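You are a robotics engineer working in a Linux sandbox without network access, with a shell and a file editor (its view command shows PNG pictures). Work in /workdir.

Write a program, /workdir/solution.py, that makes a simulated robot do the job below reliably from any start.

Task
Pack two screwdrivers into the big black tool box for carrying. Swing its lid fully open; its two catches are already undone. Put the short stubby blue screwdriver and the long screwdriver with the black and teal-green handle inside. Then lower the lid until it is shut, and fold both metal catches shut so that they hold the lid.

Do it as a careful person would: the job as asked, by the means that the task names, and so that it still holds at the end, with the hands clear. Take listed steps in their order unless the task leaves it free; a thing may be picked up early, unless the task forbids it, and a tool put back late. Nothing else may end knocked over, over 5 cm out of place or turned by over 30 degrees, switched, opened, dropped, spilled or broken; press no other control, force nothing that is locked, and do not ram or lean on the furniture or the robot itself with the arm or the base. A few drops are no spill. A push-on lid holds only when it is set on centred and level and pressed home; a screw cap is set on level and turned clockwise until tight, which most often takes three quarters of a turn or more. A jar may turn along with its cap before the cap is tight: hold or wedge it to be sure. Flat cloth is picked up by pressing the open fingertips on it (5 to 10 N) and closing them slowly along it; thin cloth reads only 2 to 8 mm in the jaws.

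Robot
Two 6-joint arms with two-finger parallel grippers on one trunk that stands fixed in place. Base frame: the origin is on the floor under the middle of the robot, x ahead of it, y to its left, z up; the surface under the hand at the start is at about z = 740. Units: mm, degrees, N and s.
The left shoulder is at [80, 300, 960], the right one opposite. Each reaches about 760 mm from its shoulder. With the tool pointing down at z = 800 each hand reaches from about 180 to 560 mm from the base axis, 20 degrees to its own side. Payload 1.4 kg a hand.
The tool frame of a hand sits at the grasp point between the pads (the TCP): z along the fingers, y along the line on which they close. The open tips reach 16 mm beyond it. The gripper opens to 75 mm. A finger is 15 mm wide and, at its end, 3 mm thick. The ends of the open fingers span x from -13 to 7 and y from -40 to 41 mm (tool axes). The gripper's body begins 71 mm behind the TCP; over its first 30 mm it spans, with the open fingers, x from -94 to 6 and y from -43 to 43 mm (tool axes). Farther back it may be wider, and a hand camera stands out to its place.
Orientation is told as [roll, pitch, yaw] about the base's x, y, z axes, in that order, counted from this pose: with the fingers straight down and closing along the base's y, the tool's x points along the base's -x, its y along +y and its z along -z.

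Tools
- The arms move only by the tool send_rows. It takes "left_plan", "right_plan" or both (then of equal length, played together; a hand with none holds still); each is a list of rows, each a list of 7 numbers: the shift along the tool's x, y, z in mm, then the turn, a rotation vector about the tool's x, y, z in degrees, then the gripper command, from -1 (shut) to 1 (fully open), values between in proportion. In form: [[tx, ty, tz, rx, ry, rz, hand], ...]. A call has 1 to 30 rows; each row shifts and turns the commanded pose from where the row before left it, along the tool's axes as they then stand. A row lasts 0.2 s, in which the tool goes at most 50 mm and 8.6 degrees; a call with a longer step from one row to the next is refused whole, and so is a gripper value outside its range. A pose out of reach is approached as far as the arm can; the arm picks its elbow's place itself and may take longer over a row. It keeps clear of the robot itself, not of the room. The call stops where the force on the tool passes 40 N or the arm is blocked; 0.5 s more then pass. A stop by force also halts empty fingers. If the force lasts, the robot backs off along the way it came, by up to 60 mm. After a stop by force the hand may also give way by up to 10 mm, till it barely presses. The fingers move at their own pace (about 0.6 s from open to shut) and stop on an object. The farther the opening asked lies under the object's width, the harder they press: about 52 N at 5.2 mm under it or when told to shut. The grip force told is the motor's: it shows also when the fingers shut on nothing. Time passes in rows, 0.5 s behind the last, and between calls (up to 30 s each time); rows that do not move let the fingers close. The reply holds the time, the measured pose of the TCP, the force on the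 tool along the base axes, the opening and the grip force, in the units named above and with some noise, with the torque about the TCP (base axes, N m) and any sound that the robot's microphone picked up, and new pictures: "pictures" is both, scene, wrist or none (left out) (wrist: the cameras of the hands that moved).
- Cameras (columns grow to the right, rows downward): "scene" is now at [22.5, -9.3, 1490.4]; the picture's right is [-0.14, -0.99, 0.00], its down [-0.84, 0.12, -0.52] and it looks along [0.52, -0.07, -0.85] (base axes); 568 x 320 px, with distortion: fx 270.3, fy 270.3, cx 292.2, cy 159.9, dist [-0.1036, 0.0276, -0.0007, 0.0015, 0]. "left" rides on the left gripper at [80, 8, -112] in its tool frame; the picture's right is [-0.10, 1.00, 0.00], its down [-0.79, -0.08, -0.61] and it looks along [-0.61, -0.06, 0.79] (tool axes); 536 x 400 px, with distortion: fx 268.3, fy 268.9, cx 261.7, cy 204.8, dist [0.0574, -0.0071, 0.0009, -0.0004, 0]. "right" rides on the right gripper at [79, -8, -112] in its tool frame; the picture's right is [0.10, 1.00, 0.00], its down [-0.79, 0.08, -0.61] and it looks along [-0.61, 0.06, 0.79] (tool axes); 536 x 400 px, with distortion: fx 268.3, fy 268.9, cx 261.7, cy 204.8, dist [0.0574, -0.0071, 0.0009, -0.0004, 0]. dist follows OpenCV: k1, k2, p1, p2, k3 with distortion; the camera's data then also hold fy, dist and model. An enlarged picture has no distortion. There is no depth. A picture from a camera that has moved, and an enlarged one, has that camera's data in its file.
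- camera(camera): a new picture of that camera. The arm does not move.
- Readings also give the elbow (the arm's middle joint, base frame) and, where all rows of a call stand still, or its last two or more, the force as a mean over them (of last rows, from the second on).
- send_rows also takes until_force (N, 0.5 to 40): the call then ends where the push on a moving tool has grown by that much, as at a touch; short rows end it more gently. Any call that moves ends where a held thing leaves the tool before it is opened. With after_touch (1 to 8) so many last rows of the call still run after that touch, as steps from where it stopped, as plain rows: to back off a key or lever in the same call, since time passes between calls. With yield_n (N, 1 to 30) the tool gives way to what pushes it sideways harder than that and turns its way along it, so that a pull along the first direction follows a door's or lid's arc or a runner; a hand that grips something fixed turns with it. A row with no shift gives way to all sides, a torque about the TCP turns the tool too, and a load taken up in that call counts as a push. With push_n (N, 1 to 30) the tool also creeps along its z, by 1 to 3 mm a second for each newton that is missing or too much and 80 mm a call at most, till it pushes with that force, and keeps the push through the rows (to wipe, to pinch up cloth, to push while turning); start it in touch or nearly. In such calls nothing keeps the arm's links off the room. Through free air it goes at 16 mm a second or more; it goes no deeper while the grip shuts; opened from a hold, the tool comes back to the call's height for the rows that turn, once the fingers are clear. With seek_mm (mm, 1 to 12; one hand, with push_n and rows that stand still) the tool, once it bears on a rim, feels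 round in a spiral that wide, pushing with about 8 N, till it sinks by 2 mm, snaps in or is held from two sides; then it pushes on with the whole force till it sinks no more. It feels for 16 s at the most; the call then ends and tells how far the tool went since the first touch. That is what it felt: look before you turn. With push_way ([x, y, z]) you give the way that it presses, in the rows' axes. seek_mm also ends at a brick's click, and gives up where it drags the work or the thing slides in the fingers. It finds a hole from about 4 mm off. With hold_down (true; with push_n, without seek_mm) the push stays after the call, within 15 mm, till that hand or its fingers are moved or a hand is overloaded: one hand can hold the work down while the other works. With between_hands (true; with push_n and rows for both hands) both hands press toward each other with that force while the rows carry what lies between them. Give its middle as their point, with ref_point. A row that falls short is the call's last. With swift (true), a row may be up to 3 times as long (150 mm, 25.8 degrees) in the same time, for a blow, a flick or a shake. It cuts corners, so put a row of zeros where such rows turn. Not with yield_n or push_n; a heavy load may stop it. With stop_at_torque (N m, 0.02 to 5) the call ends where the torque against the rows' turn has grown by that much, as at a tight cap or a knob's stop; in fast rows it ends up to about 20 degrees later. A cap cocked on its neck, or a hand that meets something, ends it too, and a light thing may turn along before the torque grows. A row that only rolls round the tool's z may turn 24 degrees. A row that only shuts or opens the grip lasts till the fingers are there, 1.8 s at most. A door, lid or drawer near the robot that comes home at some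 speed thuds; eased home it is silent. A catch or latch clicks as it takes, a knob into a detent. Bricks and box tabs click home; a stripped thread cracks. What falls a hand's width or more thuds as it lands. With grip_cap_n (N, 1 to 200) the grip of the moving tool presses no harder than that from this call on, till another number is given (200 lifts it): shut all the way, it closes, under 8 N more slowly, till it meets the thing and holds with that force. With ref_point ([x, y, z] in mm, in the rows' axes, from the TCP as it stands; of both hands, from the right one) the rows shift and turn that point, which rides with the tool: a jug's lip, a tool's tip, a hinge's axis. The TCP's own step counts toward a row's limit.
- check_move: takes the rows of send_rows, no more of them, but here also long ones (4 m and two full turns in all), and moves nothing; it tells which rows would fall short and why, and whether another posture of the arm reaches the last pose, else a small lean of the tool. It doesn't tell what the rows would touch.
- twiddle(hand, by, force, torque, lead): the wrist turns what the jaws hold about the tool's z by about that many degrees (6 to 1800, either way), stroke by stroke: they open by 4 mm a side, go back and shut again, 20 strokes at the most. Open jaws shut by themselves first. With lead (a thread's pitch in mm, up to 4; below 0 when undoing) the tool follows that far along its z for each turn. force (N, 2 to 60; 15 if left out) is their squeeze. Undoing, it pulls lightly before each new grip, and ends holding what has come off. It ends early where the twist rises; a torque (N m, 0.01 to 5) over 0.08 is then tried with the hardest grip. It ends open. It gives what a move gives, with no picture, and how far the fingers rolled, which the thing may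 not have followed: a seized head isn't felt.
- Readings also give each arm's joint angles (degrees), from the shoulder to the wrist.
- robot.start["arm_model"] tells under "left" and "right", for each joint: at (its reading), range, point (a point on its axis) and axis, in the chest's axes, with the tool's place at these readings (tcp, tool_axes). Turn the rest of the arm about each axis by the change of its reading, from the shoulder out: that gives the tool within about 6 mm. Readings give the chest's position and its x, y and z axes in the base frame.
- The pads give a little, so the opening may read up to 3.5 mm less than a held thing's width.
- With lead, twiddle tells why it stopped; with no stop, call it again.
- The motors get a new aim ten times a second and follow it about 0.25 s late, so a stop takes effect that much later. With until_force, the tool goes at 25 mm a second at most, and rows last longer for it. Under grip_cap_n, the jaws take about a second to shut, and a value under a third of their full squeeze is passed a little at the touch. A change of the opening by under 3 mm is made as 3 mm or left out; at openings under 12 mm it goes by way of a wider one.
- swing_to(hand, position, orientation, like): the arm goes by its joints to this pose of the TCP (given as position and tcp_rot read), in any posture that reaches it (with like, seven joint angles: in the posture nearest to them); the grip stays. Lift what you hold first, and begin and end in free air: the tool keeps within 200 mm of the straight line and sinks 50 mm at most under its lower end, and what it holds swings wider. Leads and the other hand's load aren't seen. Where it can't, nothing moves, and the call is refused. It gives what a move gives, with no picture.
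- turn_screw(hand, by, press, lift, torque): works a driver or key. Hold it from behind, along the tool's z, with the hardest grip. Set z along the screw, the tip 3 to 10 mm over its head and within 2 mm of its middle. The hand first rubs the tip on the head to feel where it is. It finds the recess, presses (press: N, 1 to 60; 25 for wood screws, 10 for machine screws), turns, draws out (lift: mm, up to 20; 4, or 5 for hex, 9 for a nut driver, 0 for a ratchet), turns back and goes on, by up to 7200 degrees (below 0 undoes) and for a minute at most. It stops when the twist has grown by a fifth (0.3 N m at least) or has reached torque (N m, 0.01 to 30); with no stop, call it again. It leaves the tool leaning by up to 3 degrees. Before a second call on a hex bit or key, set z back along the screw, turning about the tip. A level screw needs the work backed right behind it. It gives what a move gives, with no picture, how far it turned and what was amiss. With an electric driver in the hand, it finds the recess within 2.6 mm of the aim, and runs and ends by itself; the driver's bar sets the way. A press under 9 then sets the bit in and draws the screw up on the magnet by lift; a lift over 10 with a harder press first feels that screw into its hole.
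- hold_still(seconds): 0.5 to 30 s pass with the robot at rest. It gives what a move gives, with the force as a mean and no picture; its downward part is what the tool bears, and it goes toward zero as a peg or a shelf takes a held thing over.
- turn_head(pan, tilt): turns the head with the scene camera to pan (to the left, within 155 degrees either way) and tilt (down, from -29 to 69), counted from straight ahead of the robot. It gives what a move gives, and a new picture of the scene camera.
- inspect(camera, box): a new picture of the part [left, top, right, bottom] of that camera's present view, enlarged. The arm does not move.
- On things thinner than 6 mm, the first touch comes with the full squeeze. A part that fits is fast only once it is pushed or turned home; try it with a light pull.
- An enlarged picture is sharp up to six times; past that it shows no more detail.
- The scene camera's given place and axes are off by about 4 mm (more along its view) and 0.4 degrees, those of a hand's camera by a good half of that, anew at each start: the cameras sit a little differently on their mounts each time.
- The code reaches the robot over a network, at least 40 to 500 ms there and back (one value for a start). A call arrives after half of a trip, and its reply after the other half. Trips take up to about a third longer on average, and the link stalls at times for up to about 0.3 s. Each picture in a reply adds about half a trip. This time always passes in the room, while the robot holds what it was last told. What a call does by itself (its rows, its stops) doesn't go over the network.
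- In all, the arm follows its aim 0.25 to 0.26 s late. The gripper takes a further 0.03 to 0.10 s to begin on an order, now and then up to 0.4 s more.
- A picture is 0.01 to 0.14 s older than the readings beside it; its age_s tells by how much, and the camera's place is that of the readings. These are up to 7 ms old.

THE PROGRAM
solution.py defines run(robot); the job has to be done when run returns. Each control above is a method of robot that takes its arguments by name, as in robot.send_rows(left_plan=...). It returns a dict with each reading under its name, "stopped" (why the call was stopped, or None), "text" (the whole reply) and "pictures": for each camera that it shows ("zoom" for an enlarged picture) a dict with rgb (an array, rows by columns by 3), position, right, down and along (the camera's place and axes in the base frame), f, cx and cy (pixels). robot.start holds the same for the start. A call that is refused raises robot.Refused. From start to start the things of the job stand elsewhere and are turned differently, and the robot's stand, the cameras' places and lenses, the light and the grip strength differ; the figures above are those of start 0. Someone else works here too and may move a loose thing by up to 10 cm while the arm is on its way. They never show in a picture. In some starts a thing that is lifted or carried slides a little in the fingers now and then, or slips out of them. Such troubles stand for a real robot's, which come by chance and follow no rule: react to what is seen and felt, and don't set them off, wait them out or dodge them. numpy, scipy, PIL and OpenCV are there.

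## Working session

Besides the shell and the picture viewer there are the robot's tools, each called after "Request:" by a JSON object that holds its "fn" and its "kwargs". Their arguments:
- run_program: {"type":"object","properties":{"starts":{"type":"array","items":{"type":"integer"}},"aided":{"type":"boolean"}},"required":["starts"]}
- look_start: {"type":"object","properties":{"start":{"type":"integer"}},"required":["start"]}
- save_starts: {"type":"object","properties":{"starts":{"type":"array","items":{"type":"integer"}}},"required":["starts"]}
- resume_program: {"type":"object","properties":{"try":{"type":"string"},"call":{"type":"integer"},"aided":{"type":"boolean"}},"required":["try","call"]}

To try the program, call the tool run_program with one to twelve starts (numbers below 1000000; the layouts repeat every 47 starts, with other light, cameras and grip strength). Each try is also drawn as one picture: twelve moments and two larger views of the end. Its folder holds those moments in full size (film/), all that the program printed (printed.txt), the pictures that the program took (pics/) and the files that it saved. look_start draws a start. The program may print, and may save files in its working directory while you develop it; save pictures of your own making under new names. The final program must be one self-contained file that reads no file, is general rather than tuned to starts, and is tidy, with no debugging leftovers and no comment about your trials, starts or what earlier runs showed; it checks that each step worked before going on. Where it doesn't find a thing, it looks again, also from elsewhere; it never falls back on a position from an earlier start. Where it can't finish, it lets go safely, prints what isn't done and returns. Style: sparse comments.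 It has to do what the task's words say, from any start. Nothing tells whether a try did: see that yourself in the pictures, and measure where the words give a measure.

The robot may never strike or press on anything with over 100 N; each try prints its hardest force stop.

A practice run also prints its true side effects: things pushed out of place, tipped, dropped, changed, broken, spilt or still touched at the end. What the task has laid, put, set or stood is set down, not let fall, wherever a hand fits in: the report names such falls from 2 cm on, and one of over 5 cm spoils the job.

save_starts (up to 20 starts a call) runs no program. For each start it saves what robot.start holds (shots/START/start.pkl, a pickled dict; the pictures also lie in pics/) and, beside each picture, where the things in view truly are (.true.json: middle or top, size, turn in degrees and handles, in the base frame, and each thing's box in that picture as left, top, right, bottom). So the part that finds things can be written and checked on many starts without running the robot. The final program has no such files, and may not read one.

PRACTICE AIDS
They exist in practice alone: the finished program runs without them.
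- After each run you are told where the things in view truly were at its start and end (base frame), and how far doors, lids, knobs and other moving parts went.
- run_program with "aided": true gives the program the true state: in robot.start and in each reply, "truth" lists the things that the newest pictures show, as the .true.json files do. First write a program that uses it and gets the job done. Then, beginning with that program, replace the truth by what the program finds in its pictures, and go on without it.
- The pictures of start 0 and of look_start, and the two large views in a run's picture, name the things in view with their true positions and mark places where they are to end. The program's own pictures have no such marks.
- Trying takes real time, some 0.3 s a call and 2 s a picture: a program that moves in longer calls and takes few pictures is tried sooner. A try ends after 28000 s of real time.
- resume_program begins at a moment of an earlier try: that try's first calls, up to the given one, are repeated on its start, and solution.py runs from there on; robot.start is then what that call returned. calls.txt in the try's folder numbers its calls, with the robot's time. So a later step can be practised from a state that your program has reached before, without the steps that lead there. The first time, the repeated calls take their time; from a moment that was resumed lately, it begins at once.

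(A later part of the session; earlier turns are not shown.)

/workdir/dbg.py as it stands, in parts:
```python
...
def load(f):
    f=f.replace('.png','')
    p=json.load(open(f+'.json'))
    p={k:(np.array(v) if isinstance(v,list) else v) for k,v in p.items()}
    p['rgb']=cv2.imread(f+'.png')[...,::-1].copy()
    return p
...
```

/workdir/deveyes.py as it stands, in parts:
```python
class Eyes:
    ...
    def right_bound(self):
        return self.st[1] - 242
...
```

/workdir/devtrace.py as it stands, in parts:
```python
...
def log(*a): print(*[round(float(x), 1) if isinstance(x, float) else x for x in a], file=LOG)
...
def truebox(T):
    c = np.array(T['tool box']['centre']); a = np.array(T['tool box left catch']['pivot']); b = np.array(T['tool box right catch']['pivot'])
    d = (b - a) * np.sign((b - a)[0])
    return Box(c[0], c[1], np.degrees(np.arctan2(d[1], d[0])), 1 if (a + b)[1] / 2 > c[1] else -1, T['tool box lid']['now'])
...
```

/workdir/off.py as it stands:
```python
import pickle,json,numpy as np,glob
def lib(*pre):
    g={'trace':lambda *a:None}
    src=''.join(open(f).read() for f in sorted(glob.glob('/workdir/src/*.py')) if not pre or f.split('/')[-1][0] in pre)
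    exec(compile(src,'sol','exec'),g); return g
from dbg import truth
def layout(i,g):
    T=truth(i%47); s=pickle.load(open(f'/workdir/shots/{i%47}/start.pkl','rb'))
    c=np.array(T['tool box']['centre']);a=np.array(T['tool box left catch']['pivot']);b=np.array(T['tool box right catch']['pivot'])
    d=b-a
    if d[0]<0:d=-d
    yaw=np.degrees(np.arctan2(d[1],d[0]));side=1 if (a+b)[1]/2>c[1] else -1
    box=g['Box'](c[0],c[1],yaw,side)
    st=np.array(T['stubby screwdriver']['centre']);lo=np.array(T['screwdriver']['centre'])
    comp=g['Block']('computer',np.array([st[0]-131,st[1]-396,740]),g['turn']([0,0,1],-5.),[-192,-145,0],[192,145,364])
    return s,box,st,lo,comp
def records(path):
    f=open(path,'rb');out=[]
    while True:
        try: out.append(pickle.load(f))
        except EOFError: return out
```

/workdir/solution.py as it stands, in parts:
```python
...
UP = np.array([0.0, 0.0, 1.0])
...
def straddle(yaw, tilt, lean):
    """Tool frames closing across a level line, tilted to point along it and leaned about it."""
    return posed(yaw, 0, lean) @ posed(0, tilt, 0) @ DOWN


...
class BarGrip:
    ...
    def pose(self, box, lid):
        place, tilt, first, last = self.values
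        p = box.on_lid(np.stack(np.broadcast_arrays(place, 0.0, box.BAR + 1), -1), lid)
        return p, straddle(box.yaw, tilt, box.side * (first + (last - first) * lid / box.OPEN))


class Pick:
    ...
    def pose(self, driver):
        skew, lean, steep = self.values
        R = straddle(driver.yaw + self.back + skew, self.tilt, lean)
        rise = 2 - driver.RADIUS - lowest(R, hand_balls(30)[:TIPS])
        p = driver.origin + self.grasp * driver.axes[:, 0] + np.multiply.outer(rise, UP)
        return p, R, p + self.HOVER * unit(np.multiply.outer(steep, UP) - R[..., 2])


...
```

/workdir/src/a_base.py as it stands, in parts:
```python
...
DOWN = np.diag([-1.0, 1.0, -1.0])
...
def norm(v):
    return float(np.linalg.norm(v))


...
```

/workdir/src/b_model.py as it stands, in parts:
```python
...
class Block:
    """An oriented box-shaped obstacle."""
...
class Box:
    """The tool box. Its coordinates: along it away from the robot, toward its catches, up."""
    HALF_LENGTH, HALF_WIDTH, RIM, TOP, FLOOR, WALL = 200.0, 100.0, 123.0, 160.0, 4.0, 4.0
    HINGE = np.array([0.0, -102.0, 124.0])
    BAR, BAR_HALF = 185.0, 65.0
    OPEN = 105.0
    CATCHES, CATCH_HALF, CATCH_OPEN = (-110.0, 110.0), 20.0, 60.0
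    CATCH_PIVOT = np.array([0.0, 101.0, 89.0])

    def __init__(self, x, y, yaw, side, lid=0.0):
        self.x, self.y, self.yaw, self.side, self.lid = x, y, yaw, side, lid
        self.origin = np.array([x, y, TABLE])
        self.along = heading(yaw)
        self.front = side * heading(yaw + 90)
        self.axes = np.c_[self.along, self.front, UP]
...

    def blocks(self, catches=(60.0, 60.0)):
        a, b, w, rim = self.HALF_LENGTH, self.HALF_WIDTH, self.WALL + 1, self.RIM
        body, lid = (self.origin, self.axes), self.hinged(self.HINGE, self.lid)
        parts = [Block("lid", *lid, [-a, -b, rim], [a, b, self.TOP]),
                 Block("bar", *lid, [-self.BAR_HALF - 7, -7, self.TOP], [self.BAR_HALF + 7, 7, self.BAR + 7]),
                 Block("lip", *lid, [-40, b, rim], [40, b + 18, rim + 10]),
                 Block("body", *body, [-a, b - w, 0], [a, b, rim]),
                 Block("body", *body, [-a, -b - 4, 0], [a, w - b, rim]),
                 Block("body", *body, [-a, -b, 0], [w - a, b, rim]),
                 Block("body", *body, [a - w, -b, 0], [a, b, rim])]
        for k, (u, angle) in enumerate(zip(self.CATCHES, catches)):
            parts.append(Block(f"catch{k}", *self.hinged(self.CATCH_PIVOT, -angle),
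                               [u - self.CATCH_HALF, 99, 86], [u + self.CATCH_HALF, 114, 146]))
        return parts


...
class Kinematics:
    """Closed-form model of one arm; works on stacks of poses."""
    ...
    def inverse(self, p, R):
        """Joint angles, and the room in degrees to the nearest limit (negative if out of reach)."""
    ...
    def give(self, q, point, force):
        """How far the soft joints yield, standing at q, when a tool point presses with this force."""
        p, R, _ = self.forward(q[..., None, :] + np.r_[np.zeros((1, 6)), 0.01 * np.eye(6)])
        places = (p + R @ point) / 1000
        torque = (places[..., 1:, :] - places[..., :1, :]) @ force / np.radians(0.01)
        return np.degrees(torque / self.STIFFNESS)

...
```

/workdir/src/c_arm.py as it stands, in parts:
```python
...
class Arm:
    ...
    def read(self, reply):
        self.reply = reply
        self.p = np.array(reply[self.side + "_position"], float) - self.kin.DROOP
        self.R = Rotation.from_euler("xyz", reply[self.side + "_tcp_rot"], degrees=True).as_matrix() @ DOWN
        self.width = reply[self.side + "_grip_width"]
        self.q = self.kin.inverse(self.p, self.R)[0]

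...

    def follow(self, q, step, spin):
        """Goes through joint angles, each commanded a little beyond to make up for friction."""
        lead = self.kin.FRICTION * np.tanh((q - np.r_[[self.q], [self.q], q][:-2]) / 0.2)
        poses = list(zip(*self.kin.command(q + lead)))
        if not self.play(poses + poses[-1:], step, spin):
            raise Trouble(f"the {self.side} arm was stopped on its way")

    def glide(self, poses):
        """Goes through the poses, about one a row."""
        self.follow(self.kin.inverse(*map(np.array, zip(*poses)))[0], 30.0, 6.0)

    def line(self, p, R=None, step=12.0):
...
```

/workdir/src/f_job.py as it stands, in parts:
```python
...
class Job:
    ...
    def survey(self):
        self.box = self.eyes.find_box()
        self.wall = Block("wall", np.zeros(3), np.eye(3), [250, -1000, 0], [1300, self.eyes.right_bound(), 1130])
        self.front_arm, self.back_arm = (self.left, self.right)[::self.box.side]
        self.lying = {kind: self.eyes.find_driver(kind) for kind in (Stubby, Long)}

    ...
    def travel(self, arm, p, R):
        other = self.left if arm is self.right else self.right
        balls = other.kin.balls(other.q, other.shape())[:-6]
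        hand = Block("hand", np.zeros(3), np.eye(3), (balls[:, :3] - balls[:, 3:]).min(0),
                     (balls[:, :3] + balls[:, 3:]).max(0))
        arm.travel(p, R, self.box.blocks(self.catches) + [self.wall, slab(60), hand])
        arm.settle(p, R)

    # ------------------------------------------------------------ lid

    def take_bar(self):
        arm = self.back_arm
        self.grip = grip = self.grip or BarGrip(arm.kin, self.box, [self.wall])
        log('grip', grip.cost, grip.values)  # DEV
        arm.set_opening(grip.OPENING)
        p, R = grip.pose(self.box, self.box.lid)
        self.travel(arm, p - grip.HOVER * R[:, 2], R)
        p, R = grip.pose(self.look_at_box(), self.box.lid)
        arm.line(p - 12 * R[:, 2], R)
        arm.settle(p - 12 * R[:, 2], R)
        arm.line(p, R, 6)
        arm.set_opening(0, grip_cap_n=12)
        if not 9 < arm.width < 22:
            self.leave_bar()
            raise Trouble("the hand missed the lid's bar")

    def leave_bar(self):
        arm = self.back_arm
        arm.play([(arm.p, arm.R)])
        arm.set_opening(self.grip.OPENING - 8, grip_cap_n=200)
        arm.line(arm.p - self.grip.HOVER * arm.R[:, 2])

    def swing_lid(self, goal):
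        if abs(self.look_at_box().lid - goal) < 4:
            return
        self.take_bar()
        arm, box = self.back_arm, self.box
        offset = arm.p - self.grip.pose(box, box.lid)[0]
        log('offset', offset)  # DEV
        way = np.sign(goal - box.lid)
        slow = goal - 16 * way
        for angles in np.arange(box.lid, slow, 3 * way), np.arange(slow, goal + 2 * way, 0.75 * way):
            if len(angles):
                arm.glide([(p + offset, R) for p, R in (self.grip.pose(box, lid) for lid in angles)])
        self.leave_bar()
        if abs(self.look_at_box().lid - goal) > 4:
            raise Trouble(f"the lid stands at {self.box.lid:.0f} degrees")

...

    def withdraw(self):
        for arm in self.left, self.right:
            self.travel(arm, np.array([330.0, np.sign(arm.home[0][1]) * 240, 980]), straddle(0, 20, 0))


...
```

Request:
{"fn": "run_program", "kwargs": {"starts": [0,4,22], "aided": true}}

```text
start 0: the program crashed; ended at 50 s after 25 calls; force stops 0; side effects: tool box lid is still touched; picture: runs/014_start0/film.png
truly, at the start (base frame, mm): tool box lid middle [629.0, 75.0, 896.0], turned to -0.0 degrees (shut 0.0, open 105.0); stubby screwdriver middle [660.0, -140.0, 755.0], turned 90.0 degrees; tool box middle [629.0, 80.0, 801.0], turned 0.0 degrees; screwdriver middle [526.0, -227.0, 756.0], turned 94.0 degrees; tool box left catch middle [519.0, -47.0, 835.0], turned to 60.0 degrees (shut 0.0, open 60.0); tool box right catch middle [739.0, -47.0, 835.0], turned to 60.0 degrees (shut 0.0, open 60.0); dusting brush middle [455.0, 320.0, 748.0], turned -178.0 degrees; washer bag middle [498.0, -310.0, 748.0]; washer middle [490.0, -275.0, 741.0], turned 90.0 degrees; sponge middle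 [420.0, 420.0, 756.0]; washer middle [501.0, -287.0, 741.0], turned 90.0 degrees; warranty leaflet middle [435.0, -151.0, 740.0], its own corners [[481.0, -213.0, 740.0], [478.0, -88.0, 740.0], [388.0, -90.0, 740.0], [391.0, -215.0, 741.0]], 100% lying open; fan connector middle [552.0, -335.0, 743.0], turned 173.0 degrees; fan lead middle [583.0, -272.0, 742.0]; computer middle [529.0, -536.0, 922.0], turned 85.0 degrees; case fan rotor middle [642.0, -307.0, 753.0], turned to -0.0 degrees (shut 0.0, open 360.0)
truly, at the end (base frame, mm): tool box lid middle [632.0, 78.0, 896.0], turned to -0.0 degrees (shut 0.0, open 105.0); stubby screwdriver middle [660.0, -140.0, 755.0], turned 90.0 degrees; tool box middle [632.0, 83.0, 801.0], turned -2.0 degrees; screwdriver middle [526.0, -227.0, 756.0], turned 94.0 degrees; tool box left catch middle [519.0, -41.0, 835.0], turned to 60.0 degrees (shut 0.0, open 60.0); tool box right catch middle [739.0, -47.0, 835.0], turned to 60.0 degrees (shut 0.0, open 60.0); washer bag middle [498.0, -310.0, 748.0]; washer middle [490.0, -275.0, 741.0], turned 90.0 degrees; washer middle [501.0, -287.0, 741.0], turned 90.0 degrees; warranty leaflet middle [435.0, -151.0, 740.0], its own corners [[481.0, -213.0, 740.0], [478.0, -88.0, 740.0], [388.0, -90.0, 740.0], [391.0, -215.0, 741.0]], 100% lying open; fan connector middle [552.0, -335.0, 743.0], turned 173.0 degrees; fan lead middle [583.0, -272.0, 742.0]; computer middle [529.0, -536.0, 922.0], turned 85.0 degrees; case fan rotor middle [642.0, -307.0, 753.0], turned to -0.0 degrees (shut 0.0, open 360.0); case fan middle [642.0, -307.0, 752.0], turned 118.0 degrees; drive dock middle [656.0, 350.0, 773.0], turned 90.0 degrees
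truly, parts that move: tool box lid turns from 0 (shut) to 105 (open) degrees: -0 at the start, -0 to 105 on the way, -0 at the end; tool box left catch turns from 0 (shut) to 60 (open) degrees: 60 at the start, 60 to 60 on the way, 60 at the end; tool box right catch turns from 0 (shut) to 60 (open) degrees: 60 at the start, 60 to 60 on the way, 60 at the end; case fan rotor turns from 0 (shut) to 360 (open) degrees: -0 at the start, -0 to -0 on the way, -0 at the end; supply switch turns from -10 (shut) to 10 (open) degrees: -10 at the start, -10 to -10 on the way, -10 at the end
solution.py:867: RuntimeWarning: invalid value encountered in scalar divide
  A = np.arange(box.lid, goal + 2 * way, speed * way); out = ''
Traceback (most recent call last):
  File "solution.py", line 867, in run
    A = np.arange(box.lid, goal + 2 * way, speed * way); out = ''
ValueError: arange: cannot compute length

start 4: the program crashed; ended at 59 s after 31 calls; force stops 0; side effects: tool box lid is still touched; picture: runs/014_start4/film.png
truly, at the start (base frame, mm): tool box lid middle [631.0, 45.0, 896.0], turned to -0.0 degrees (shut 0.0, open 105.0); stubby screwdriver middle [660.0, -140.0, 755.0], turned 90.0 degrees; tool box middle [631.0, 40.0, 801.0], turned 174.0 degrees; screwdriver middle [526.0, -227.0, 756.0], turned 94.0 degrees; tool box left catch middle [753.0, 155.0, 835.0], turned to 60.0 degrees (shut 0.0, open 60.0); tool box right catch middle [534.0, 177.0, 835.0], turned to 60.0 degrees (shut 0.0, open 60.0); dusting brush middle [455.0, 320.0, 748.0], turned -178.0 degrees; washer bag middle [498.0, -310.0, 748.0]; washer middle [490.0, -275.0, 741.0], turned 90.0 degrees; washer middle [501.0, -287.0, 741.0], turned 90.0 degrees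; sponge middle [420.0, 420.0, 756.0]; warranty leaflet middle [435.0, -151.0, 740.0], its own corners [[481.0, -213.0, 740.0], [478.0, -88.0, 740.0], [388.0, -90.0, 740.0], [391.0, -215.0, 741.0]], 100% lying open; fan connector middle [552.0, -335.0, 743.0], turned 173.0 degrees; fan lead middle [583.0, -272.0, 742.0]; computer middle [529.0, -536.0, 922.0], turned 85.0 degrees; supply switch middle [371.0, -524.0, 800.0], turned to -10.0 degrees (shut -10.0, open 10.0)
truly, at the end (base frame, mm): tool box lid middle [640.0, 47.0, 896.0], turned to -0.0 degrees (shut 0.0, open 105.0); stubby screwdriver middle [660.0, -140.0, 755.0], turned 90.0 degrees; tool box middle [639.0, 42.0, 801.0], turned 176.0 degrees; screwdriver middle [526.0, -227.0, 756.0], turned 94.0 degrees; tool box left catch middle [757.0, 161.0, 835.0], turned to 60.0 degrees (shut 0.0, open 60.0); tool box right catch middle [538.0, 176.0, 835.0], turned to 60.0 degrees (shut 0.0, open 60.0); dusting brush middle [455.0, 320.0, 748.0], turned -178.0 degrees; sponge middle [420.0, 420.0, 756.0]; drive dock middle [656.0, 350.0, 773.0], turned 90.0 degrees; spray bottle middle [425.0, 575.0, 875.0], turned 110.0 degrees; dock cord middle [574.0, 487.0, 746.0]; warranty leaflet middle [435.0, -151.0, 740.0], its own corners [[481.0, -213.0, 740.0], [478.0, -88.0, 740.0], [388.0, -90.0, 740.0], [391.0, -215.0, 741.0]], 100% lying open; block battery middle [825.0, -149.0, 753.0], turned 90.0 degrees; speed dial middle [836.0, -196.0, 777.0], turned to 0.0 degrees (shut 0.0, open 270.0); hard drive middle [862.0, 267.0, 753.0], turned 92.0 degrees; fan tester middle [825.0, -198.0, 758.0], turned 90.0 degrees
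truly, parts that move: tool box lid turns from 0 (shut) to 105 (open) degrees: -0 at the start, -0 to 105 on the way, -0 at the end; tool box left catch turns from 0 (shut) to 60 (open) degrees: 60 at the start, 60 to 60 on the way, 60 at the end; tool box right catch turns from 0 (shut) to 60 (open) degrees: 60 at the start, 60 to 60 on the way, 60 at the end; supply switch turns from -10 (shut) to 10 (open) degrees: -10 at the start, -10 to -10 on the way, -10 at the end; case fan rotor turns from 0 (shut) to 360 (open) degrees: -0 at the start, -0 to -0 on the way, -0 at the end; speed dial turns from 0 (shut) to 270 (open) degrees: 0 at the start, 0 to 0 on the way, 0 at the end
solution.py:867: RuntimeWarning: invalid value encountered in scalar divide
  A = np.arange(box.lid, goal + 2 * way, speed * way); out = ''
Traceback (most recent call last):
  File "solution.py", line 867, in run
    A = np.arange(box.lid, goal + 2 * way, speed * way); out = ''
ValueError: arange: cannot compute length

start 22: the program crashed; ended at 66 s after 28 calls; force stops 0; side effects: tool box lid is still touched; picture: runs/014_start22/film.png
truly, at the start (base frame, mm): tool box lid middle [547.0, 132.0, 896.0], turned to -0.0 degrees (shut 0.0, open 105.0); stubby screwdriver middle [560.0, -90.0, 755.0], turned 90.0 degrees; tool box middle [547.0, 137.0, 801.0], turned 0.0 degrees; screwdriver middle [426.0, -177.0, 756.0], turned 94.0 degrees; tool box left catch middle [436.0, 11.0, 835.0], turned to 60.0 degrees (shut 0.0, open 60.0); tool box right catch middle [656.0, 9.0, 835.0], turned to 60.0 degrees (shut 0.0, open 60.0); washer bag middle [398.0, -260.0, 748.0]; washer middle [390.0, -225.0, 741.0], turned 90.0 degrees; washer middle [401.0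, -237.0, 741.0], turned 90.0 degrees; dusting brush middle [355.0, 370.0, 748.0], turned -178.0 degrees; fan connector middle [452.0, -285.0, 743.0], turned 173.0 degrees; fan lead middle [483.0, -222.0, 742.0]; warranty leaflet middle [335.0, -101.0, 740.0], its own corners [[381.0, -163.0, 740.0], [378.0, -38.0, 740.0], [288.0, -40.0, 740.0], [291.0, -165.0, 741.0]], 100% lying open; case fan rotor middle [542.0, -257.0, 753.0], turned to -0.0 degrees (shut 0.0, open 360.0); case fan middle [542.0, -257.0, 752.0], turned 118.0 degrees; drive dock middle [556.0, 400.0, 773.0], turned 90.0 degrees
truly, at the end (base frame, mm): tool box lid middle [541.0, 141.0, 896.0], turned to -0.0 degrees (shut 0.0, open 105.0); stubby screwdriver middle [560.0, -90.0, 755.0], turned 90.0 degrees; tool box middle [541.0, 146.0, 801.0], turned -1.0 degrees; screwdriver middle [426.0, -177.0, 756.0], turned 94.0 degrees; tool box left catch middle [428.0, 22.0, 835.0], turned to 60.0 degrees (shut 0.0, open 60.0); tool box right catch middle [648.0, 17.0, 835.0], turned to 60.0 degrees (shut 0.0, open 60.0); washer bag middle [398.0, -260.0, 748.0]; washer middle [390.0, -225.0, 741.0], turned 90.0 degrees; washer middle [401.0, -237.0, 741.0], turned 90.0 degrees; fan connector middle [452.0, -285.0, 743.0], turned 173.0 degrees; fan lead middle [483.0, -222.0, 742.0]; warranty leaflet middle [335.0, -101.0, 740.0], its own corners [[381.0, -163.0, 740.0], [378.0, -38.0, 740.0], [288.0, -40.0, 740.0], [291.0, -165.0, 741.0]], 100% lying open; case fan rotor middle [542.0, -257.0, 753.0], turned to -0.0 degrees (shut 0.0, open 360.0); case fan middle [542.0, -257.0, 752.0], turned 118.0 degrees; computer middle [429.0, -486.0, 922.0], turned 85.0 degrees; drive dock middle [556.0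, 400.0, 773.0], turned 90.0 degrees
truly, parts that move: tool box lid turns from 0 (shut) to 105 (open) degrees: -0 at the start, -0 to 105 on the way, -0 at the end; tool box left catch turns from 0 (shut) to 60 (open) degrees: 60 at the start, 60 to 60 on the way, 60 at the end; tool box right catch turns from 0 (shut) to 60 (open) degrees: 60 at the start, 60 to 60 on the way, 60 at the end; case fan rotor turns from 0 (shut) to 360 (open) degrees: -0 at the start, -0 to -0 on the way, -0 at the end; central radiator screw turns from 720 (shut) to 0 (open) degrees: 720 at the start, 720 to 720 on the way, 720 at the end
solution.py:867: RuntimeWarning: invalid value encountered in scalar divide
  A = np.arange(box.lid, goal + 2 * way, speed * way); out = ''
Traceback (most recent call last):
  File "solution.py", line 867, in run
    A = np.arange(box.lid, goal + 2 * way, speed * way); out = ''
ValueError: arange: cannot compute length
```

```bash
cd /workdir; for d in runs/014*; do echo $d; grep "SWING\|heard" $d/log.txt | cut -c1-250; done
```

```text
runs/014_start0
SWING 3 12 105  [21:8 d-3 t0 F5,-2] [42:29 d-3 t0 F5,-1] [63:49 d-3 t0 F3,2] [84:71 d-3 t0 F-0,2] [105:105 d-3 t0 F-1,1] [ 3. -3.] -1.3
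  l t40.9 p[603  72 970] lag[0 1 6] F[ 3 -1  2] w43.9 box [632.0, 83.0] -2.0 -0.0 60.0 60.0  heard: thud
runs/014_start22
SWING 3 12 105  [21:9 d-3 t0 F5,-3] [42:26 d-12 t0 F4,-1] [63:46 d-12 t0 F3,2] [84:68 d-12 t0 F2,2] [105:94 d-12 t0 F-2,3] [ -8.1 -12. ] -0.3
  l t54.8 p[545 136 957] lag[1 0 4] F[-1  2  1] w43.8 box [541.0, 146.0] -1.0 -0.0 60.0 60.0  heard: thud
runs/014_start4
SWING 3 12 105  [21:12 d-2 t0 F13,0] [42:26 d-12 t0 F8,-2] [63:46 d-12 t0 F6,0] [84:66 d-12 t0 F2,4] [105:101 d-6 t0 F-2,2] [ 2.6 -5.8] 2.6
  r t45.8 p[612  21 963] lag[ 0 -2  5] F[1 0 0] w44.2 box [640.0, 44.0] 176.0 -0.0 60.0 60.0  heard: thud
```

```bash
cd /workdir; cat > t4.py <<'E'
from off import *
g=lib('a','b'); globals().update(g)
exec(open('devtrace.py').read().split('def truebox')[1].join(['def truebox','']))
np.set_printoptions(linewidth=200,suppress=True,precision=2)
for i in (0,4,22):
  s=layout(i,g)[0];K={k:Kinematics(s,k) for k in ('left','right')};last=None
  for n,(side,p,R,r) in enumerate(records(f'runs/014_start{i}/data.pkl')):
    k=K[side];pm=np.array(r[side+'_position'])-k.DROOP;Rm=Rotation.from_euler('xyz',r[side+'_tcp_rot'],degrees=True).as_matrix()@DOWN
    q=k.inverse(pm,Rm)[0];qc=k.inverse(p,R)[0];T={t['name']:t for t in r['truth']}
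    if r[side+'_grip_width']<16 and 'tool box left catch' in T and 'tool box right catch' in T and 'tool box' in T and T['tool box lid']['now']>1 and norm(q-last)>2:
        b=truebox(T);lead=qc-q-k.FRICTION*np.tanh((q-last)/.3)
        G=np.array([k.give(q,np.zeros(3),e) for e in np.eye(3)]).T
        F=np.linalg.lstsq(G/k.FRICTION[:,None],lead/k.FRICTION,rcond=None)[0]@b.axes
        a=np.radians(31+b.lid);tau=119*(F[2]*np.cos(a)-F[1]*np.sin(a))
        print(i,'lid',b.lid,'F(u,f,h)',F,'tau',round(tau),'W',round(tau/102/np.cos(np.radians(12.4+b.lid)),1),'lead',qc-q)
    last=q
E
python3 t4.py
```

```text
0 lid 8.2 F(u,f,h) [-2.99 -3.46  3.6 ] tau 593 W 6.2 lead [ 1.24 -2.11  0.1   0.5   0.65  0.24]
0 lid 28.7 F(u,f,h) [-0.54 -3.36  0.92] tau 400 W 5.2 lead [ 1.47 -1.68  0.74 -0.3   1.4   0.03]
0 lid 49.2 F(u,f,h) [ 1.42 -2.81 -0.84] tau 313 W 6.5 lead [ 1.51  0.66  0.39 -0.48  1.93  0.21]
0 lid 71.4 F(u,f,h) [ 4.92 -0.75 -2.09] tau 141 W 12.8 lead [0.77 1.47 0.11 0.24 3.55 0.65]
0 lid 104.6 F(u,f,h) [5.08 2.43 0.22] tau -221 W 4.8 lead [-0.74  0.59 -0.76  0.37  1.96  0.04]
4 lid 11.9 F(u,f,h) [-1.96 -3.46  2.15] tau 468 W 5.0 lead [-0.68 -1.84  0.38  1.13 -1.4   0.12]
4 lid 26.2 F(u,f,h) [-0.23 -3.6   0.68] tau 404 W 5.1 lead [-1.28 -1.59  0.16  0.6  -1.79 -0.15]
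4 lid 46.0 F(u,f,h) [ 2.59 -2.19 -0.93] tau 229 W 4.3 lead [-1.51 -0.87  0.92 -0.07 -2.55 -0.14]
4 lid 66.2 F(u,f,h) [ 5.78  0.23 -2.25] tau 7 W 0.3 lead [-1.18  1.61  0.54  0.98 -3.78 -0.47]
4 lid 100.9 F(u,f,h) [ 5.3  4.2 -1.5] tau -253 W 6.3 lead [ 0.66  0.88  0.28  1.91 -1.16 -0.39]
22 lid 9.2 F(u,f,h) [-2.25 -2.79  3.54] tau 536 W 5.7 lead [ 0.87 -2.4   0.37 -0.16  0.86  0.95]
22 lid 25.8 F(u,f,h) [-0.55 -2.75  1.73] tau 387 W 4.8 lead [ 1.03 -1.71 -0.22 -1.    0.95  0.94]
22 lid 46.4 F(u,f,h) [ 0.78 -2.13 -0.14] tau 243 W 4.6 lead [ 0.98  0.43 -0.07 -1.13  1.01  0.82]
22 lid 67.6 F(u,f,h) [ 2.12 -0.82 -1.52] tau 124 W 7.0 lead [ 0.48  1.    0.28 -1.02  1.25  0.98]
22 lid 94.1 F(u,f,h) [ 3.4   2.07 -0.57] tau -163 W 5.6 lead [-0.67  1.02  0.53 -1.41  0.24  0.45]
```

```bash
cd /workdir; python3 - <<'E'
s=open('src/b_model.py').read()
s=s.replace("torque = (places[..., 1:, :] - places[..., :1, :]) @ force / np.radians(0.01)","torque = ((places[..., 1:, :] - places[..., :1, :]) * force[..., None, :]).sum(-1) / np.radians(0.01)")
s=s.replace('''    def blocks(self, catches''','''    def lifting_force(self, lid):
        """A force on the bar that bears the lid's weight and drags the box little."""
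        around = np.radians(31 + lid)
        along = self.LID_WEIGHT * 0.86 * np.cos(np.radians(12 + lid))
        out = 0.7 * along * np.sin(2 * around)
        c, s = np.cos(around), np.sin(around)
        return self.axes @ [0, out * c - along * s, out * s + along * c]

    def blocks(self, catches''')
s=s.replace("    OPEN = 105.0\n","    OPEN, LID_WEIGHT = 105.0, 5.3\n")
open('src/b_model.py','w').write(s)
s=open('src/c_arm.py').read()
s=s.replace('''    def follow(self, q, step, spin):
        """Goes through joint angles, each commanded a little beyond to make up for friction."""
        lead = self.kin.FRICTION * np.tanh((q - np.r_[[self.q], [self.q], q][:-2]) / 0.2)
''','''    def follow(self, q, step, spin, forces=np.zeros(3)):
        """Goes through joint angles, each commanded a little beyond to make up for friction and load."""
        lead = self.kin.FRICTION * np.tanh((q - np.r_[[self.q], [self.q], q][:-2]) / 0.2)
        lead += self.kin.give(q, np.zeros(3), np.array(forces))
''')
s=s.replace('''    def glide(self, poses):
        """Goes through the poses, about one a row."""
        self.follow(self.kin.inverse(*map(np.array, zip(*poses)))[0], 30.0, 6.0)
''','''    def glide(self, poses, **options):
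        """Goes through the poses, about one a row."""
        self.follow(self.kin.inverse(*map(np.array, zip(*poses)))[0], 30.0, 6.0, **options)
''')
open('src/c_arm.py','w').write(s)
s=open('src/f_job.py').read()
a=s.index("        way = np.sign(goal - box.lid)");b=s.index("        self.leave_bar()\n        if abs(self.look")
s=s[:a]+'''        way = np.sign(goal - box.lid)
        angles = np.r_[np.arange(box.lid, goal - 12 * way, 2.5 * way), goal + way * np.arange(-12, 3, 0.6)]
        arm.glide([(p + offset, R) for p, R in (self.grip.pose(box, lid) for lid in angles)],
                  forces=[box.lifting_force(lid) for lid in angles])
        arm.glide([(arm.p + t * UP, arm.R) for t in (0, 0, 0, 0)],
                  forces=[box.lifting_force(goal) * t for t in (0.75, 0.5, 0.25, 0)])
'''+s[b:]
s=s.replace('''    def withdraw(self):
        for arm in self.left, self.right:
            self.travel(arm, np.array([330.0, np.sign(arm.home[0][1]) * 240, 980]), straddle(0, 20, 0))
''','''    def withdraw(self):
        for arm in self.left, self.right:
            self.park(arm)
''')
s=s.replace('''    # ------------------------------------------------------------ lid
''','''    def park(self, arm):
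        aside = 320 if arm is self.left else max(-290, self.bound + 75)
        self.travel(arm, np.array([340.0, aside, 950.0]), straddle(0, 15, 0))

    # ------------------------------------------------------------ lid
''')
s=s.replace('''        self.wall = Block("wall", np.zeros(3), np.eye(3), [250, -1000, 0], [1300, self.eyes.right_bound(), 1130])''','''        self.bound = self.eyes.right_bound()
        self.wall = Block("wall", np.zeros(3), np.eye(3), [230, -1000, 0], [1300, self.bound, 1130])''')
s=s.replace('''            return
        self.take_bar()''','''            return
        self.park(self.front_arm)
        self.take_bar()''')
open('src/f_job.py','w').write(s)
E
cat src/[a-d]*.py devtrace.py deveyes.py src/f_job.py > solution.py
cat > lg.sh <<'E'
#!/bin/bash
# compact view of a log
cut -c1-${2:-210} $1/log.txt | sed 's/ 60.0 60.0//; s/\.0,/,/g; s/\.0\]/]/g; s/  */ /g'
E
chmod +x lg.sh
```

```text
(no output)
```

Request:
{"fn": "run_program", "kwargs": {"starts": [4], "aided": true}}

```text
start 4: the program crashed; ended at 242 s after 98 calls; force stops 0; side effects: none; picture: runs/015_start4/film.png
truly, at the start (base frame, mm): tool box lid middle [631.0, 45.0, 896.0], turned to -0.0 degrees (shut 0.0, open 105.0); stubby screwdriver middle [660.0, -140.0, 755.0], turned 90.0 degrees; tool box middle [631.0, 40.0, 801.0], turned 174.0 degrees; screwdriver middle [526.0, -227.0, 756.0], turned 94.0 degrees; tool box left catch middle [753.0, 155.0, 835.0], turned to 60.0 degrees (shut 0.0, open 60.0); tool box right catch middle [534.0, 177.0, 835.0], turned to 60.0 degrees (shut 0.0, open 60.0); dusting brush middle [455.0, 320.0, 748.0], turned -178.0 degrees; washer bag middle [498.0, -310.0, 748.0]; washer middle [490.0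, -275.0, 741.0], turned 90.0 degrees; washer middle [501.0, -287.0, 741.0], turned 90.0 degrees; sponge middle [420.0, 420.0, 756.0]; warranty leaflet middle [435.0, -151.0, 740.0], its own corners [[481.0, -213.0, 740.0], [478.0, -88.0, 740.0], [388.0, -90.0, 740.0], [391.0, -215.0, 741.0]], 100% lying open; fan connector middle [552.0, -335.0, 743.0], turned 173.0 degrees; fan lead middle [583.0, -272.0, 742.0]; computer middle [529.0, -536.0, 922.0], turned 85.0 degrees; supply switch middle [371.0, -524.0, 800.0], turned to -10.0 degrees (shut -10.0, open 10.0)
truly, at the end (base frame, mm): tool box lid middle [630.0, 42.0, 896.0], turned to -0.0 degrees (shut 0.0, open 105.0); tool box middle [629.0, 37.0, 801.0], turned 175.0 degrees; tool box left catch middle [750.0, 154.0, 835.0], turned to 60.0 degrees (shut 0.0, open 60.0); tool box right catch middle [531.0, 174.0, 835.0], turned to 60.0 degrees (shut 0.0, open 60.0); dusting brush middle [455.0, 320.0, 748.0], turned -178.0 degrees; drive dock middle [656.0, 350.0, 773.0], turned 90.0 degrees; sponge middle [420.0, 420.0, 756.0]; dock cord middle [574.0, 487.0, 746.0]; warranty leaflet middle [434.0, -151.0, 740.0], its own corners [[481.0, -213.0, 740.0], [478.0, -88.0, 741.0], [388.0, -90.0, 740.0], [391.0, -215.0, 740.0]], 100% lying open; hard drive middle [862.0, 267.0, 753.0], turned 92.0 degrees; spray bottle middle [425.0, 575.0, 875.0], turned 110.0 degrees; dock plug middle [610.0, 607.0, 806.0], turned 0.0 degrees; hard drive middle [862.0, 404.0, 753.0], turned 87.0 degrees; fan tester middle [825.0, -198.0, 758.0], turned 90.0 degrees; tester switch middle [838.0, -245.0, 771.0], turned to -10.0 degrees (shut -10.0, open 10.0); pen pot middle [725.0, 605.0, 789.0], turned 90.0 degrees
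truly, parts that move: tool box lid turns from 0 (shut) to 105 (open) degrees: -0 at the start, -0 to 105 on the way, -0 at the end; tool box left catch turns from 0 (shut) to 60 (open) degrees: 60 at the start, 60 to 60 on the way, 60 at the end; tool box right catch turns from 0 (shut) to 60 (open) degrees: 60 at the start, 60 to 60 on the way, 60 at the end; supply switch turns from -10 (shut) to 10 (open) degrees: -10 at the start, -10 to -10 on the way, -10 at the end; case fan rotor turns from 0 (shut) to 360 (open) degrees: -0 at the start, -0 to -0 on the way, -0 at the end; speed dial turns from 0 (shut) to 270 (open) degrees: 0 at the start, 0 to 0 on the way, 0 at the end; central radiator screw turns from 720 (shut) to 0 (open) degrees: 720 at the start, 720 to 720 on the way, 720 at the end; tester switch turns from -10 (shut) to 10 (open) degrees: -10 at the start, -10 to -10 on the way, -10 at the end
Traceback (most recent call last):
  File "solution.py", line 873, in run
    job.fold_catch(0)
    ~~~~~~~~~~~~~~^^^
  File "solution.py", line 832, in fold_catch
    self.travel(bracer, brace.place(box, *BRACE[0]), brace.R)
    ~~~~~~~~~~~^^^^^^^^^^^^^^^^^^^^^^^^^^^^^^^^^^^^^^^^^^^^^^
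  File "solution.py", line 676, in travel
    arm.travel(p, R, self.box.blocks(self.catches) + [self.wall, slab(60), hand])
    ~~~~~~~~~~^^^^^^^^^^^^^^^^^^^^^^^^^^^^^^^^^^^^^^^^^^^^^^^^^^^^^^^^^^^^^^^^^^^
  File "solution.py", line 438, in travel
    self.follow(q, 40.0, 7.0)
    ~~~~~~~~~~~^^^^^^^^^^^^^^
  File "solution.py", line 395, in follow
    raise Trouble(f"the {self.side} arm was stopped on its way")
<run_path>.Trouble: the right arm was stopped on its way
```

```bash
cd /workdir; ./lg.sh runs/015_start4 170
```

```text
 l t5.0 p[338 321 950] lag[-1 0 -1] F[ 4 -1 1] w75.0 box [631, 40] 174.0 -0.0 
grip 1.5 [-25.1 47.5 12. 93.6]
 r t8.1 p[ 399 -297 875] lag[0 0 0] F[-1 0 0] w44.0 box [631, 40] 174.0 -0.0 
 r t13.4 p[574 43 958] lag[ 1 -1 5] F[-7 -5 -2] w44.0 box [631, 40] 174.0 -0.0 
 r t14.4 p[573 41 954] lag[ 1 1 -6] F[5 4 1] w44.0 box [631, 40] 174.0 -0.0 
 r t15.4 p[573 40 954] lag[ 2 2 -8] F[1 1 0] w44.0 box [631, 40] 174.0 -0.0 
 r t17.0 p[598 40 935] lag[1 0 6] F[-12 -10 -3] w44.0 box [631, 40] 174.0 -0.0 
 r t18.0 p[597 41 936] lag[ 1 -1 7] F[-7 -6 -1] w44.0 box [631, 40] 174.0 -0.0 
 r t19.4 p[606 42 927] lag[-1 0 6] F[-7 -5 -2] w44.0 box [631, 40] 174.0 -0.0 
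 r t23.2 p[608 49 927] lag[1 7 6] F[6 5 1] w13.5 box [631, 39] 174.0 -0.0 
offset [1.8 6.1 0.7]
 r t29.9 p[591 -61 988] lag[-5 15 10] F[4 4 2] w13.2 box [631, 39] 174.0 58.9 
 r t36.5 p[ 582 -131 964] lag[-7 6 1] F[-5 -1 2] w13.2 box [633, 39] 175.0 93.9 
 r t38.3 p[ 582 -137 960] lag[-7 5 -2] F[-6 -1 2] w13.2 box [634, 39] 175.0 97.3 
 r t39.9 p[ 581 -136 959] lag[-1 0 -1] F[ 0 0 -1] w13.2 box [634, 39] 175.0 98.4 
 r t40.7 p[ 581 -136 958] lag[0 0 0] F[ 1 1 -1] w13.2 box [634, 39] 175.0 98.5 
 r t42.5 p[ 585 -145 958] lag[ 4 -9 -1] F[ 1 -2 -1] w36.2 box [634, 39] 175.0 104.9 
 r t44.1 p[ 549 -173 950] lag[ 2 1 -7] F[ 4 -1 -2] w36.2 box [634, 39] 175.0 105.0 
 r t46.1 p[ 549 -173 950] lag[ 2 1 -7] F[ 3 0 -3] w54.2 box [634, 39] 175.0 105.0 
pick stubby screwdriver 17.3 37 0.0 [ 7. 25. 0.]
 r t63.0 p[ 609 -167 811] lag[ 1 -1 6] F[-7 -1 1] w54.2 box [634, 39] 175.0 105.0 stub[ 660 -140 755]90/90 scre[ 526 -227 756]94/89 
 r t63.8 p[ 609 -167 811] lag[ 1 -1 6] F[-7 0 0] w54.2 box [634, 39] 175.0 105.0 stub[ 660 -140 755]90/90 scre[ 526 -227 756]94/89 
 r t65.6 p[ 634 -148 779] lag[ 1 -1 6] F[-6 -2 1] w54.2 box [634, 39] 175.0 105.0 stub[ 660 -140 755]90/90 scre[ 526 -227 756]94/89 
 r t66.6 p[ 633 -148 776] lag[4 0 9] F[ 1 -1 1] w54.2 box [634, 39] 175.0 105.0 stub[ 660 -140 755]90/90 scre[ 526 -227 756]94/89 
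 r t68.2 p[ 646 -141 768] lag[ 3 -2 10] F[-10 -2 2] w54.2 box [634, 39] 175.0 105.0 stub[ 660 -140 755]90/90 scre[ 526 -227 756]94/89 
 r t70.1 p[ 647 -140 767] lag[ 4 -2 9] F[-7 -2 1] w32.8 box [634, 39] 175.0 105.0 stub[ 660 -139 755]91/90 scre[ 526 -227 756]94/89 
grasp miss [ 2.9 -0.3 4.6]
 r t72.1 p[ 606 -167 814] lag[ 0 1 -9] F[ 6 2 -2] w32.8 box [634, 39] 175.0 105.0 stub[ 618 -161 801]92/91 scre[ 526 -227 756]94/89 
put 8.6 [ -19.3 -23.5 -1.5 -143.2 53.9 14.2]
 r t81.8 p[ 591 4 1065] lag[-1 -3 3] F[-14 -6 -7] w32.8 box [634, 39] 175.0 105.0 stub[ 608 4 1050]70/93 
 r t84.8 p[488 101 916] lag[ 0 -3 -3] F[-7 -7 -4] w32.5 box [634, 39] 175.0 105.0 stub[498 93 897]69/111 
 r t85.9 p[488 102 916] lag[ 0 -3 -12] F[2 1 0] w32.5 box [634, 39] 175.0 105.0 stub[498 93 896]69/111 
 r t86.9 p[488 103 926] lag[ 1 -3 -10] F[9 8 1] w32.5 box [634, 39] 175.0 105.0 stub[498 94 905]69/110 
 r t87.9 p[489 102 911] lag[ 2 -1 2] F[-10 -8 -3] w32.5 box [634, 39] 175.0 105.0 stub[499 94 893]69/111 
 r t89.1 p[489 103 912] lag[ 2 -2 -12] F[7 6 1] w32.5 box [634, 39] 175.0 105.0 stub[499 94 893]69/111 
 r t90.1 p[488 103 926] lag[ 1 -3 -11] F[ 4 1 -2] w32.2 box [634, 39] 175.0 105.0 stub[499 94 906]69/110 
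 r t91.1 p[488 104 916] lag[ 2 -1 6] F[-6 -5 -1] w32.2 box [634, 39] 175.0 105.0 stub[497 95 897]69/111 
 r t93.7 p[497 102 812] lag[-1 2 7] F[1 1 2] w32.2 box [634, 39] 175.0 105.0 stub[507 95 794]69/111 
 r t94.7 p[499 99 810] lag[-2 -2 -7] F[-2 0 -2] w32.2 box [634, 39] 175.0 105.0 stub[509 93 792]69/110 
 r t97.1 p[503 103 775] lag[ 2 3 14] F[-5 -4 2] w32.2 box [634, 39] 175.0 105.0 stub[514 96 758]69/110 
put miss [-0.3 0.7 -3.4]
 r t98.9 p[502 102 769] lag[2 3 8] F[1 2 2] w42.5 box [634, 39] 175.0 105.0 stub[508 95 759]67/90 
 r t102.3 p[489 101 918] lag[ 1 -3 -1] F[-7 -6 -3] w42.2 box [634, 39] 175.0 105.0 
 r t104.3 p[490 102 920] lag[ 2 -2 1] F[-6 -5 -2] w54.2 box [634, 39] 175.0 105.0 
pick long screwdriver 0.0 28 -36.0 [0.1 0. 0.5]
 r t125.6 p[ 479 -222 1012] lag[-1 1 4] F[-2 0 0] w54.2 box [634, 39] 175.0 105.0 
 r t128.8 p[ 396 -235 816] lag[1 1 2] F[3 0 2] w54.2 box [634, 39] 175.0 105.0 scre[ 526 -227 756]94/89 
 r t129.8 p[ 398 -235 819] lag[-5 1 -5] F[ 3 1 -3] w54.2 box [634, 39] 175.0 105.0 scre[ 526 -227 756]94/89 
 r t131.6 p[ 412 -235 774] lag[-5 0 0] F[-2 0 1] w54.2 box [634, 39] 175.0 105.0 scre[ 526 -227 756]94/89 
 r t132.6 p[ 418 -234 778] lag[-4 0 -5] F[ 2 1 -2] w54.2 box [634, 39] 175.0 105.0 scre[ 526 -227 756]94/89 
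 r t133.6 p[ 414 -234 776] lag[ 2 2 -2] F[ 3 1 -1] w54.2 box [634, 39] 175.0 105.0 scre[ 526 -227 756]94/89 
 r t135.2 p[ 419 -234 756] lag[-4 1 1] F[-3 -1 1] w54.2 box [634, 39] 175.0 105.0 scre[ 526 -227 756]94/89 
 r t137.1 p[ 419 -234 756] lag[-4 1 1] F[-3 -1 1] w29.5 box [634, 39] 175.0 105.0 scre[ 526 -226 756]95/89 
grasp miss [-1.2 0.8 -1.3]
 r t139.4 p[ 394 -238 826] lag[-8 -3 -8] F[ 0 0 -3] w29.5 box [634, 39] 175.0 105.0 scre[ 501 -232 824]95/90 
put 15.6 [ 2.7 -3.2 -1.9 -107.9 -26.4 6.8]
 r t148.5 p[ 513 -33 1030] lag[-3 -3 -4] F[6 3 3] w29.5 box [634, 39] 175.0 105.0 scre[ 621 -40 1048]90/77 
 r t151.3 p[477 25 906] lag[-1 -3 -2] F[1 2 1] w29.5 box [634, 39] 175.0 105.0 scre[586 13 897]90/93 
 r t152.3 p[481 27 918] lag[-2 -1 -3] F[-7 -6 -3] w29.5 box [634, 39] 175.0 105.0 scre[589 14 912]89/91 
 r t153.4 p[479 25 903] lag[-2 0 -1] F[-8 -8 -3] w29.5 box [634, 39] 175.0 105.0 scre[586 12 892]90/93 
 r t154.4 p[479 24 902] lag[ -3 -1 -14] F[-2 -2 -4] w29.5 box [634, 39] 175.0 105.0 scre[587 13 893]89/93 
 r t155.7 p[479 22 912] lag[ -3 -3 -14] F[-6 -5 -4] w29.5 box [634, 39] 175.0 105.0 scre[587 12 904]89/92 
 r t156.7 p[482 27 909] lag[-2 -1 0] F[2 1 2] w29.5 box [634, 39] 175.0 105.0 scre[590 15 902]89/92 
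 r t157.7 p[478 24 900] lag[ -5 -2 -16] F[5 4 0] w29.5 box [634, 39] 175.0 105.0 scre[586 11 890]89/93 
 r t160.3 p[480 22 796] lag[-4 0 2] F[1 0 1] w29.5 box [634, 39] 175.0 105.0 stub[508 95 759]67/90 scre[589 11 788]89/93 
 r t161.3 p[480 20 790] lag[ -9 -5 -17] F[ 1 3 -3] w29.5 box [634, 39] 175.0 105.0 stub[508 95 759]67/90 scre[588 11 781]90/93 
 r t163.7 p[489 26 762] lag[ 4 4 12] F[-3 -2 2] w29.5 box [634, 39] 175.0 105.0 stub[508 95 759]67/90 scre[599 15 760]89/90 
put miss [ 2. 1.6 -4.5]
 r t165.5 p[487 24 760] lag[2 2 9] F[-2 -1 2] w41.5 box [634, 39] 175.0 105.0 stub[508 95 759]67/90 scre[599 14 760]89/90 
 r t169.1 p[482 25 911] lag[ 2 -1 3] F[-9 -9 -3] w41.5 box [634, 39] 175.0 105.0 
 l t170.4 p[340 322 948] lag[-3 3 -1] F[-3 2 -1] w75.0 box [634, 39] 175.0 105.0 
 l t171.5 p[340 319 950] lag[-2 1 -1] F[-4 1 -2] w75.0 box [634, 39] 175.0 105.0 
grip 1.5 [-25.1 47.5 12. 93.6]
 r t173.1 p[482 25 912] lag[2 0 4] F[-8 -7 -3] w44.5 box [634, 39] 175.0 105.0 
 r t184.6 p[ 587 -79 1248] lag[ 5 2 -4] F[3 1 2] w44.5 box [634, 39] 175.0 105.0 
 r t191.0 p[ 556 -174 943] lag[ 2 -1 5] F[0 0 2] w44.5 box [634, 39] 175.0 105.0 
 r t192.0 p[ 557 -174 944] lag[-2 0 2] F[-3 0 2] w44.5 box [634, 39] 175.0 105.0 
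 r t193.6 p[ 584 -154 945] lag[-1 -1 4] F[-4 -1 2] w44.5 box [634, 39] 175.0 105.0 
 r t194.8 p[ 594 -147 947] lag[-1 -2 4] F[-3 -1 3] w44.5 box [634, 39] 175.0 105.0 
 r t198.6 p[ 595 -147 948] lag[ 0 -2 6] F[0 0 1] w13.8 box [634, 39] 175.0 105.0 
offset [ 2.5 -0.5 1.5]
 r t205.3 p[615 -21 981] lag[ -5 -1 -13] F[-2 -2 -3] w13.5 box [634, 39] 175.0 40.8 
 r t211.9 p[623 42 942] lag[ -3 -7 -29] F[-10 -10 -9] w13.5 box [633, 39] 175.0 6.3 
 r t213.7 p[619 49 906] lag[ 6 5 -11] F[ 1 0 -4] w13.2 box [629, 37] 175.0 -0.0 heard: thud
 r t215.3 p[624 50 928] lag[ 6 2 29] F[-3 -2 4] w13.2 box [629, 37] 175.0 -0.0 
 r t216.1 p[626 51 939] lag[ 2 1 11] F[2 1 1] w13.2 box [629, 37] 175.0 -0.0 
 r t217.9 p[624 50 941] lag[ 1 0 13] F[-7 -4 0] w36.2 box [629, 37] 175.0 -0.0 
 r t219.6 p[588 45 956] lag[ 0 -2 -16] F[13 10 4] w36.2 box [629, 37] 175.0 -0.0 
pokes 0 17.2 [ 71.5 59.9 -110. ] 13.6 [72.6 79.5 49.4]
 l t224.5 p[342 318 951] lag[-1 0 0] F[ 0 0 -1] w0.0 box [629, 37] 175.0 -0.0 
 r t226.3 p[588 45 956] lag[ 0 -3 -17] F[-1 -1 0] w12.5 box [629, 37] 175.0 -0.0 
 l t231.1 p[522 144 943] lag[-2 4 2] F[-5 0 0] w0.0 box [629, 37] 175.0 -0.0 
 l t233.5 p[523 143 900] lag[ 2 1 12] F[-3 0 3] w0.0 box [629, 37] 175.0 -0.0 
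rise left 0 -12.7 [522.7 142.9 900. ]
 l t235.3 p[523 143 941] lag[-1 1 -9] F[ 0 0 -2] w0.0 box [629, 37] 175.0 -0.0 
 l t240.1 p[531 242 823] lag[2 0 4] F[ 0 -1 1] w0.0 box [629, 37] 175.0 -0.0 
 r t241.6 p[599 38 966] lag[ 84 140 90] F[-4 -4 -3] w0.0 box [629, 37] 175.0 -0.0 stopped in row 3 (right hand): the held thing left the tool; the comman
```

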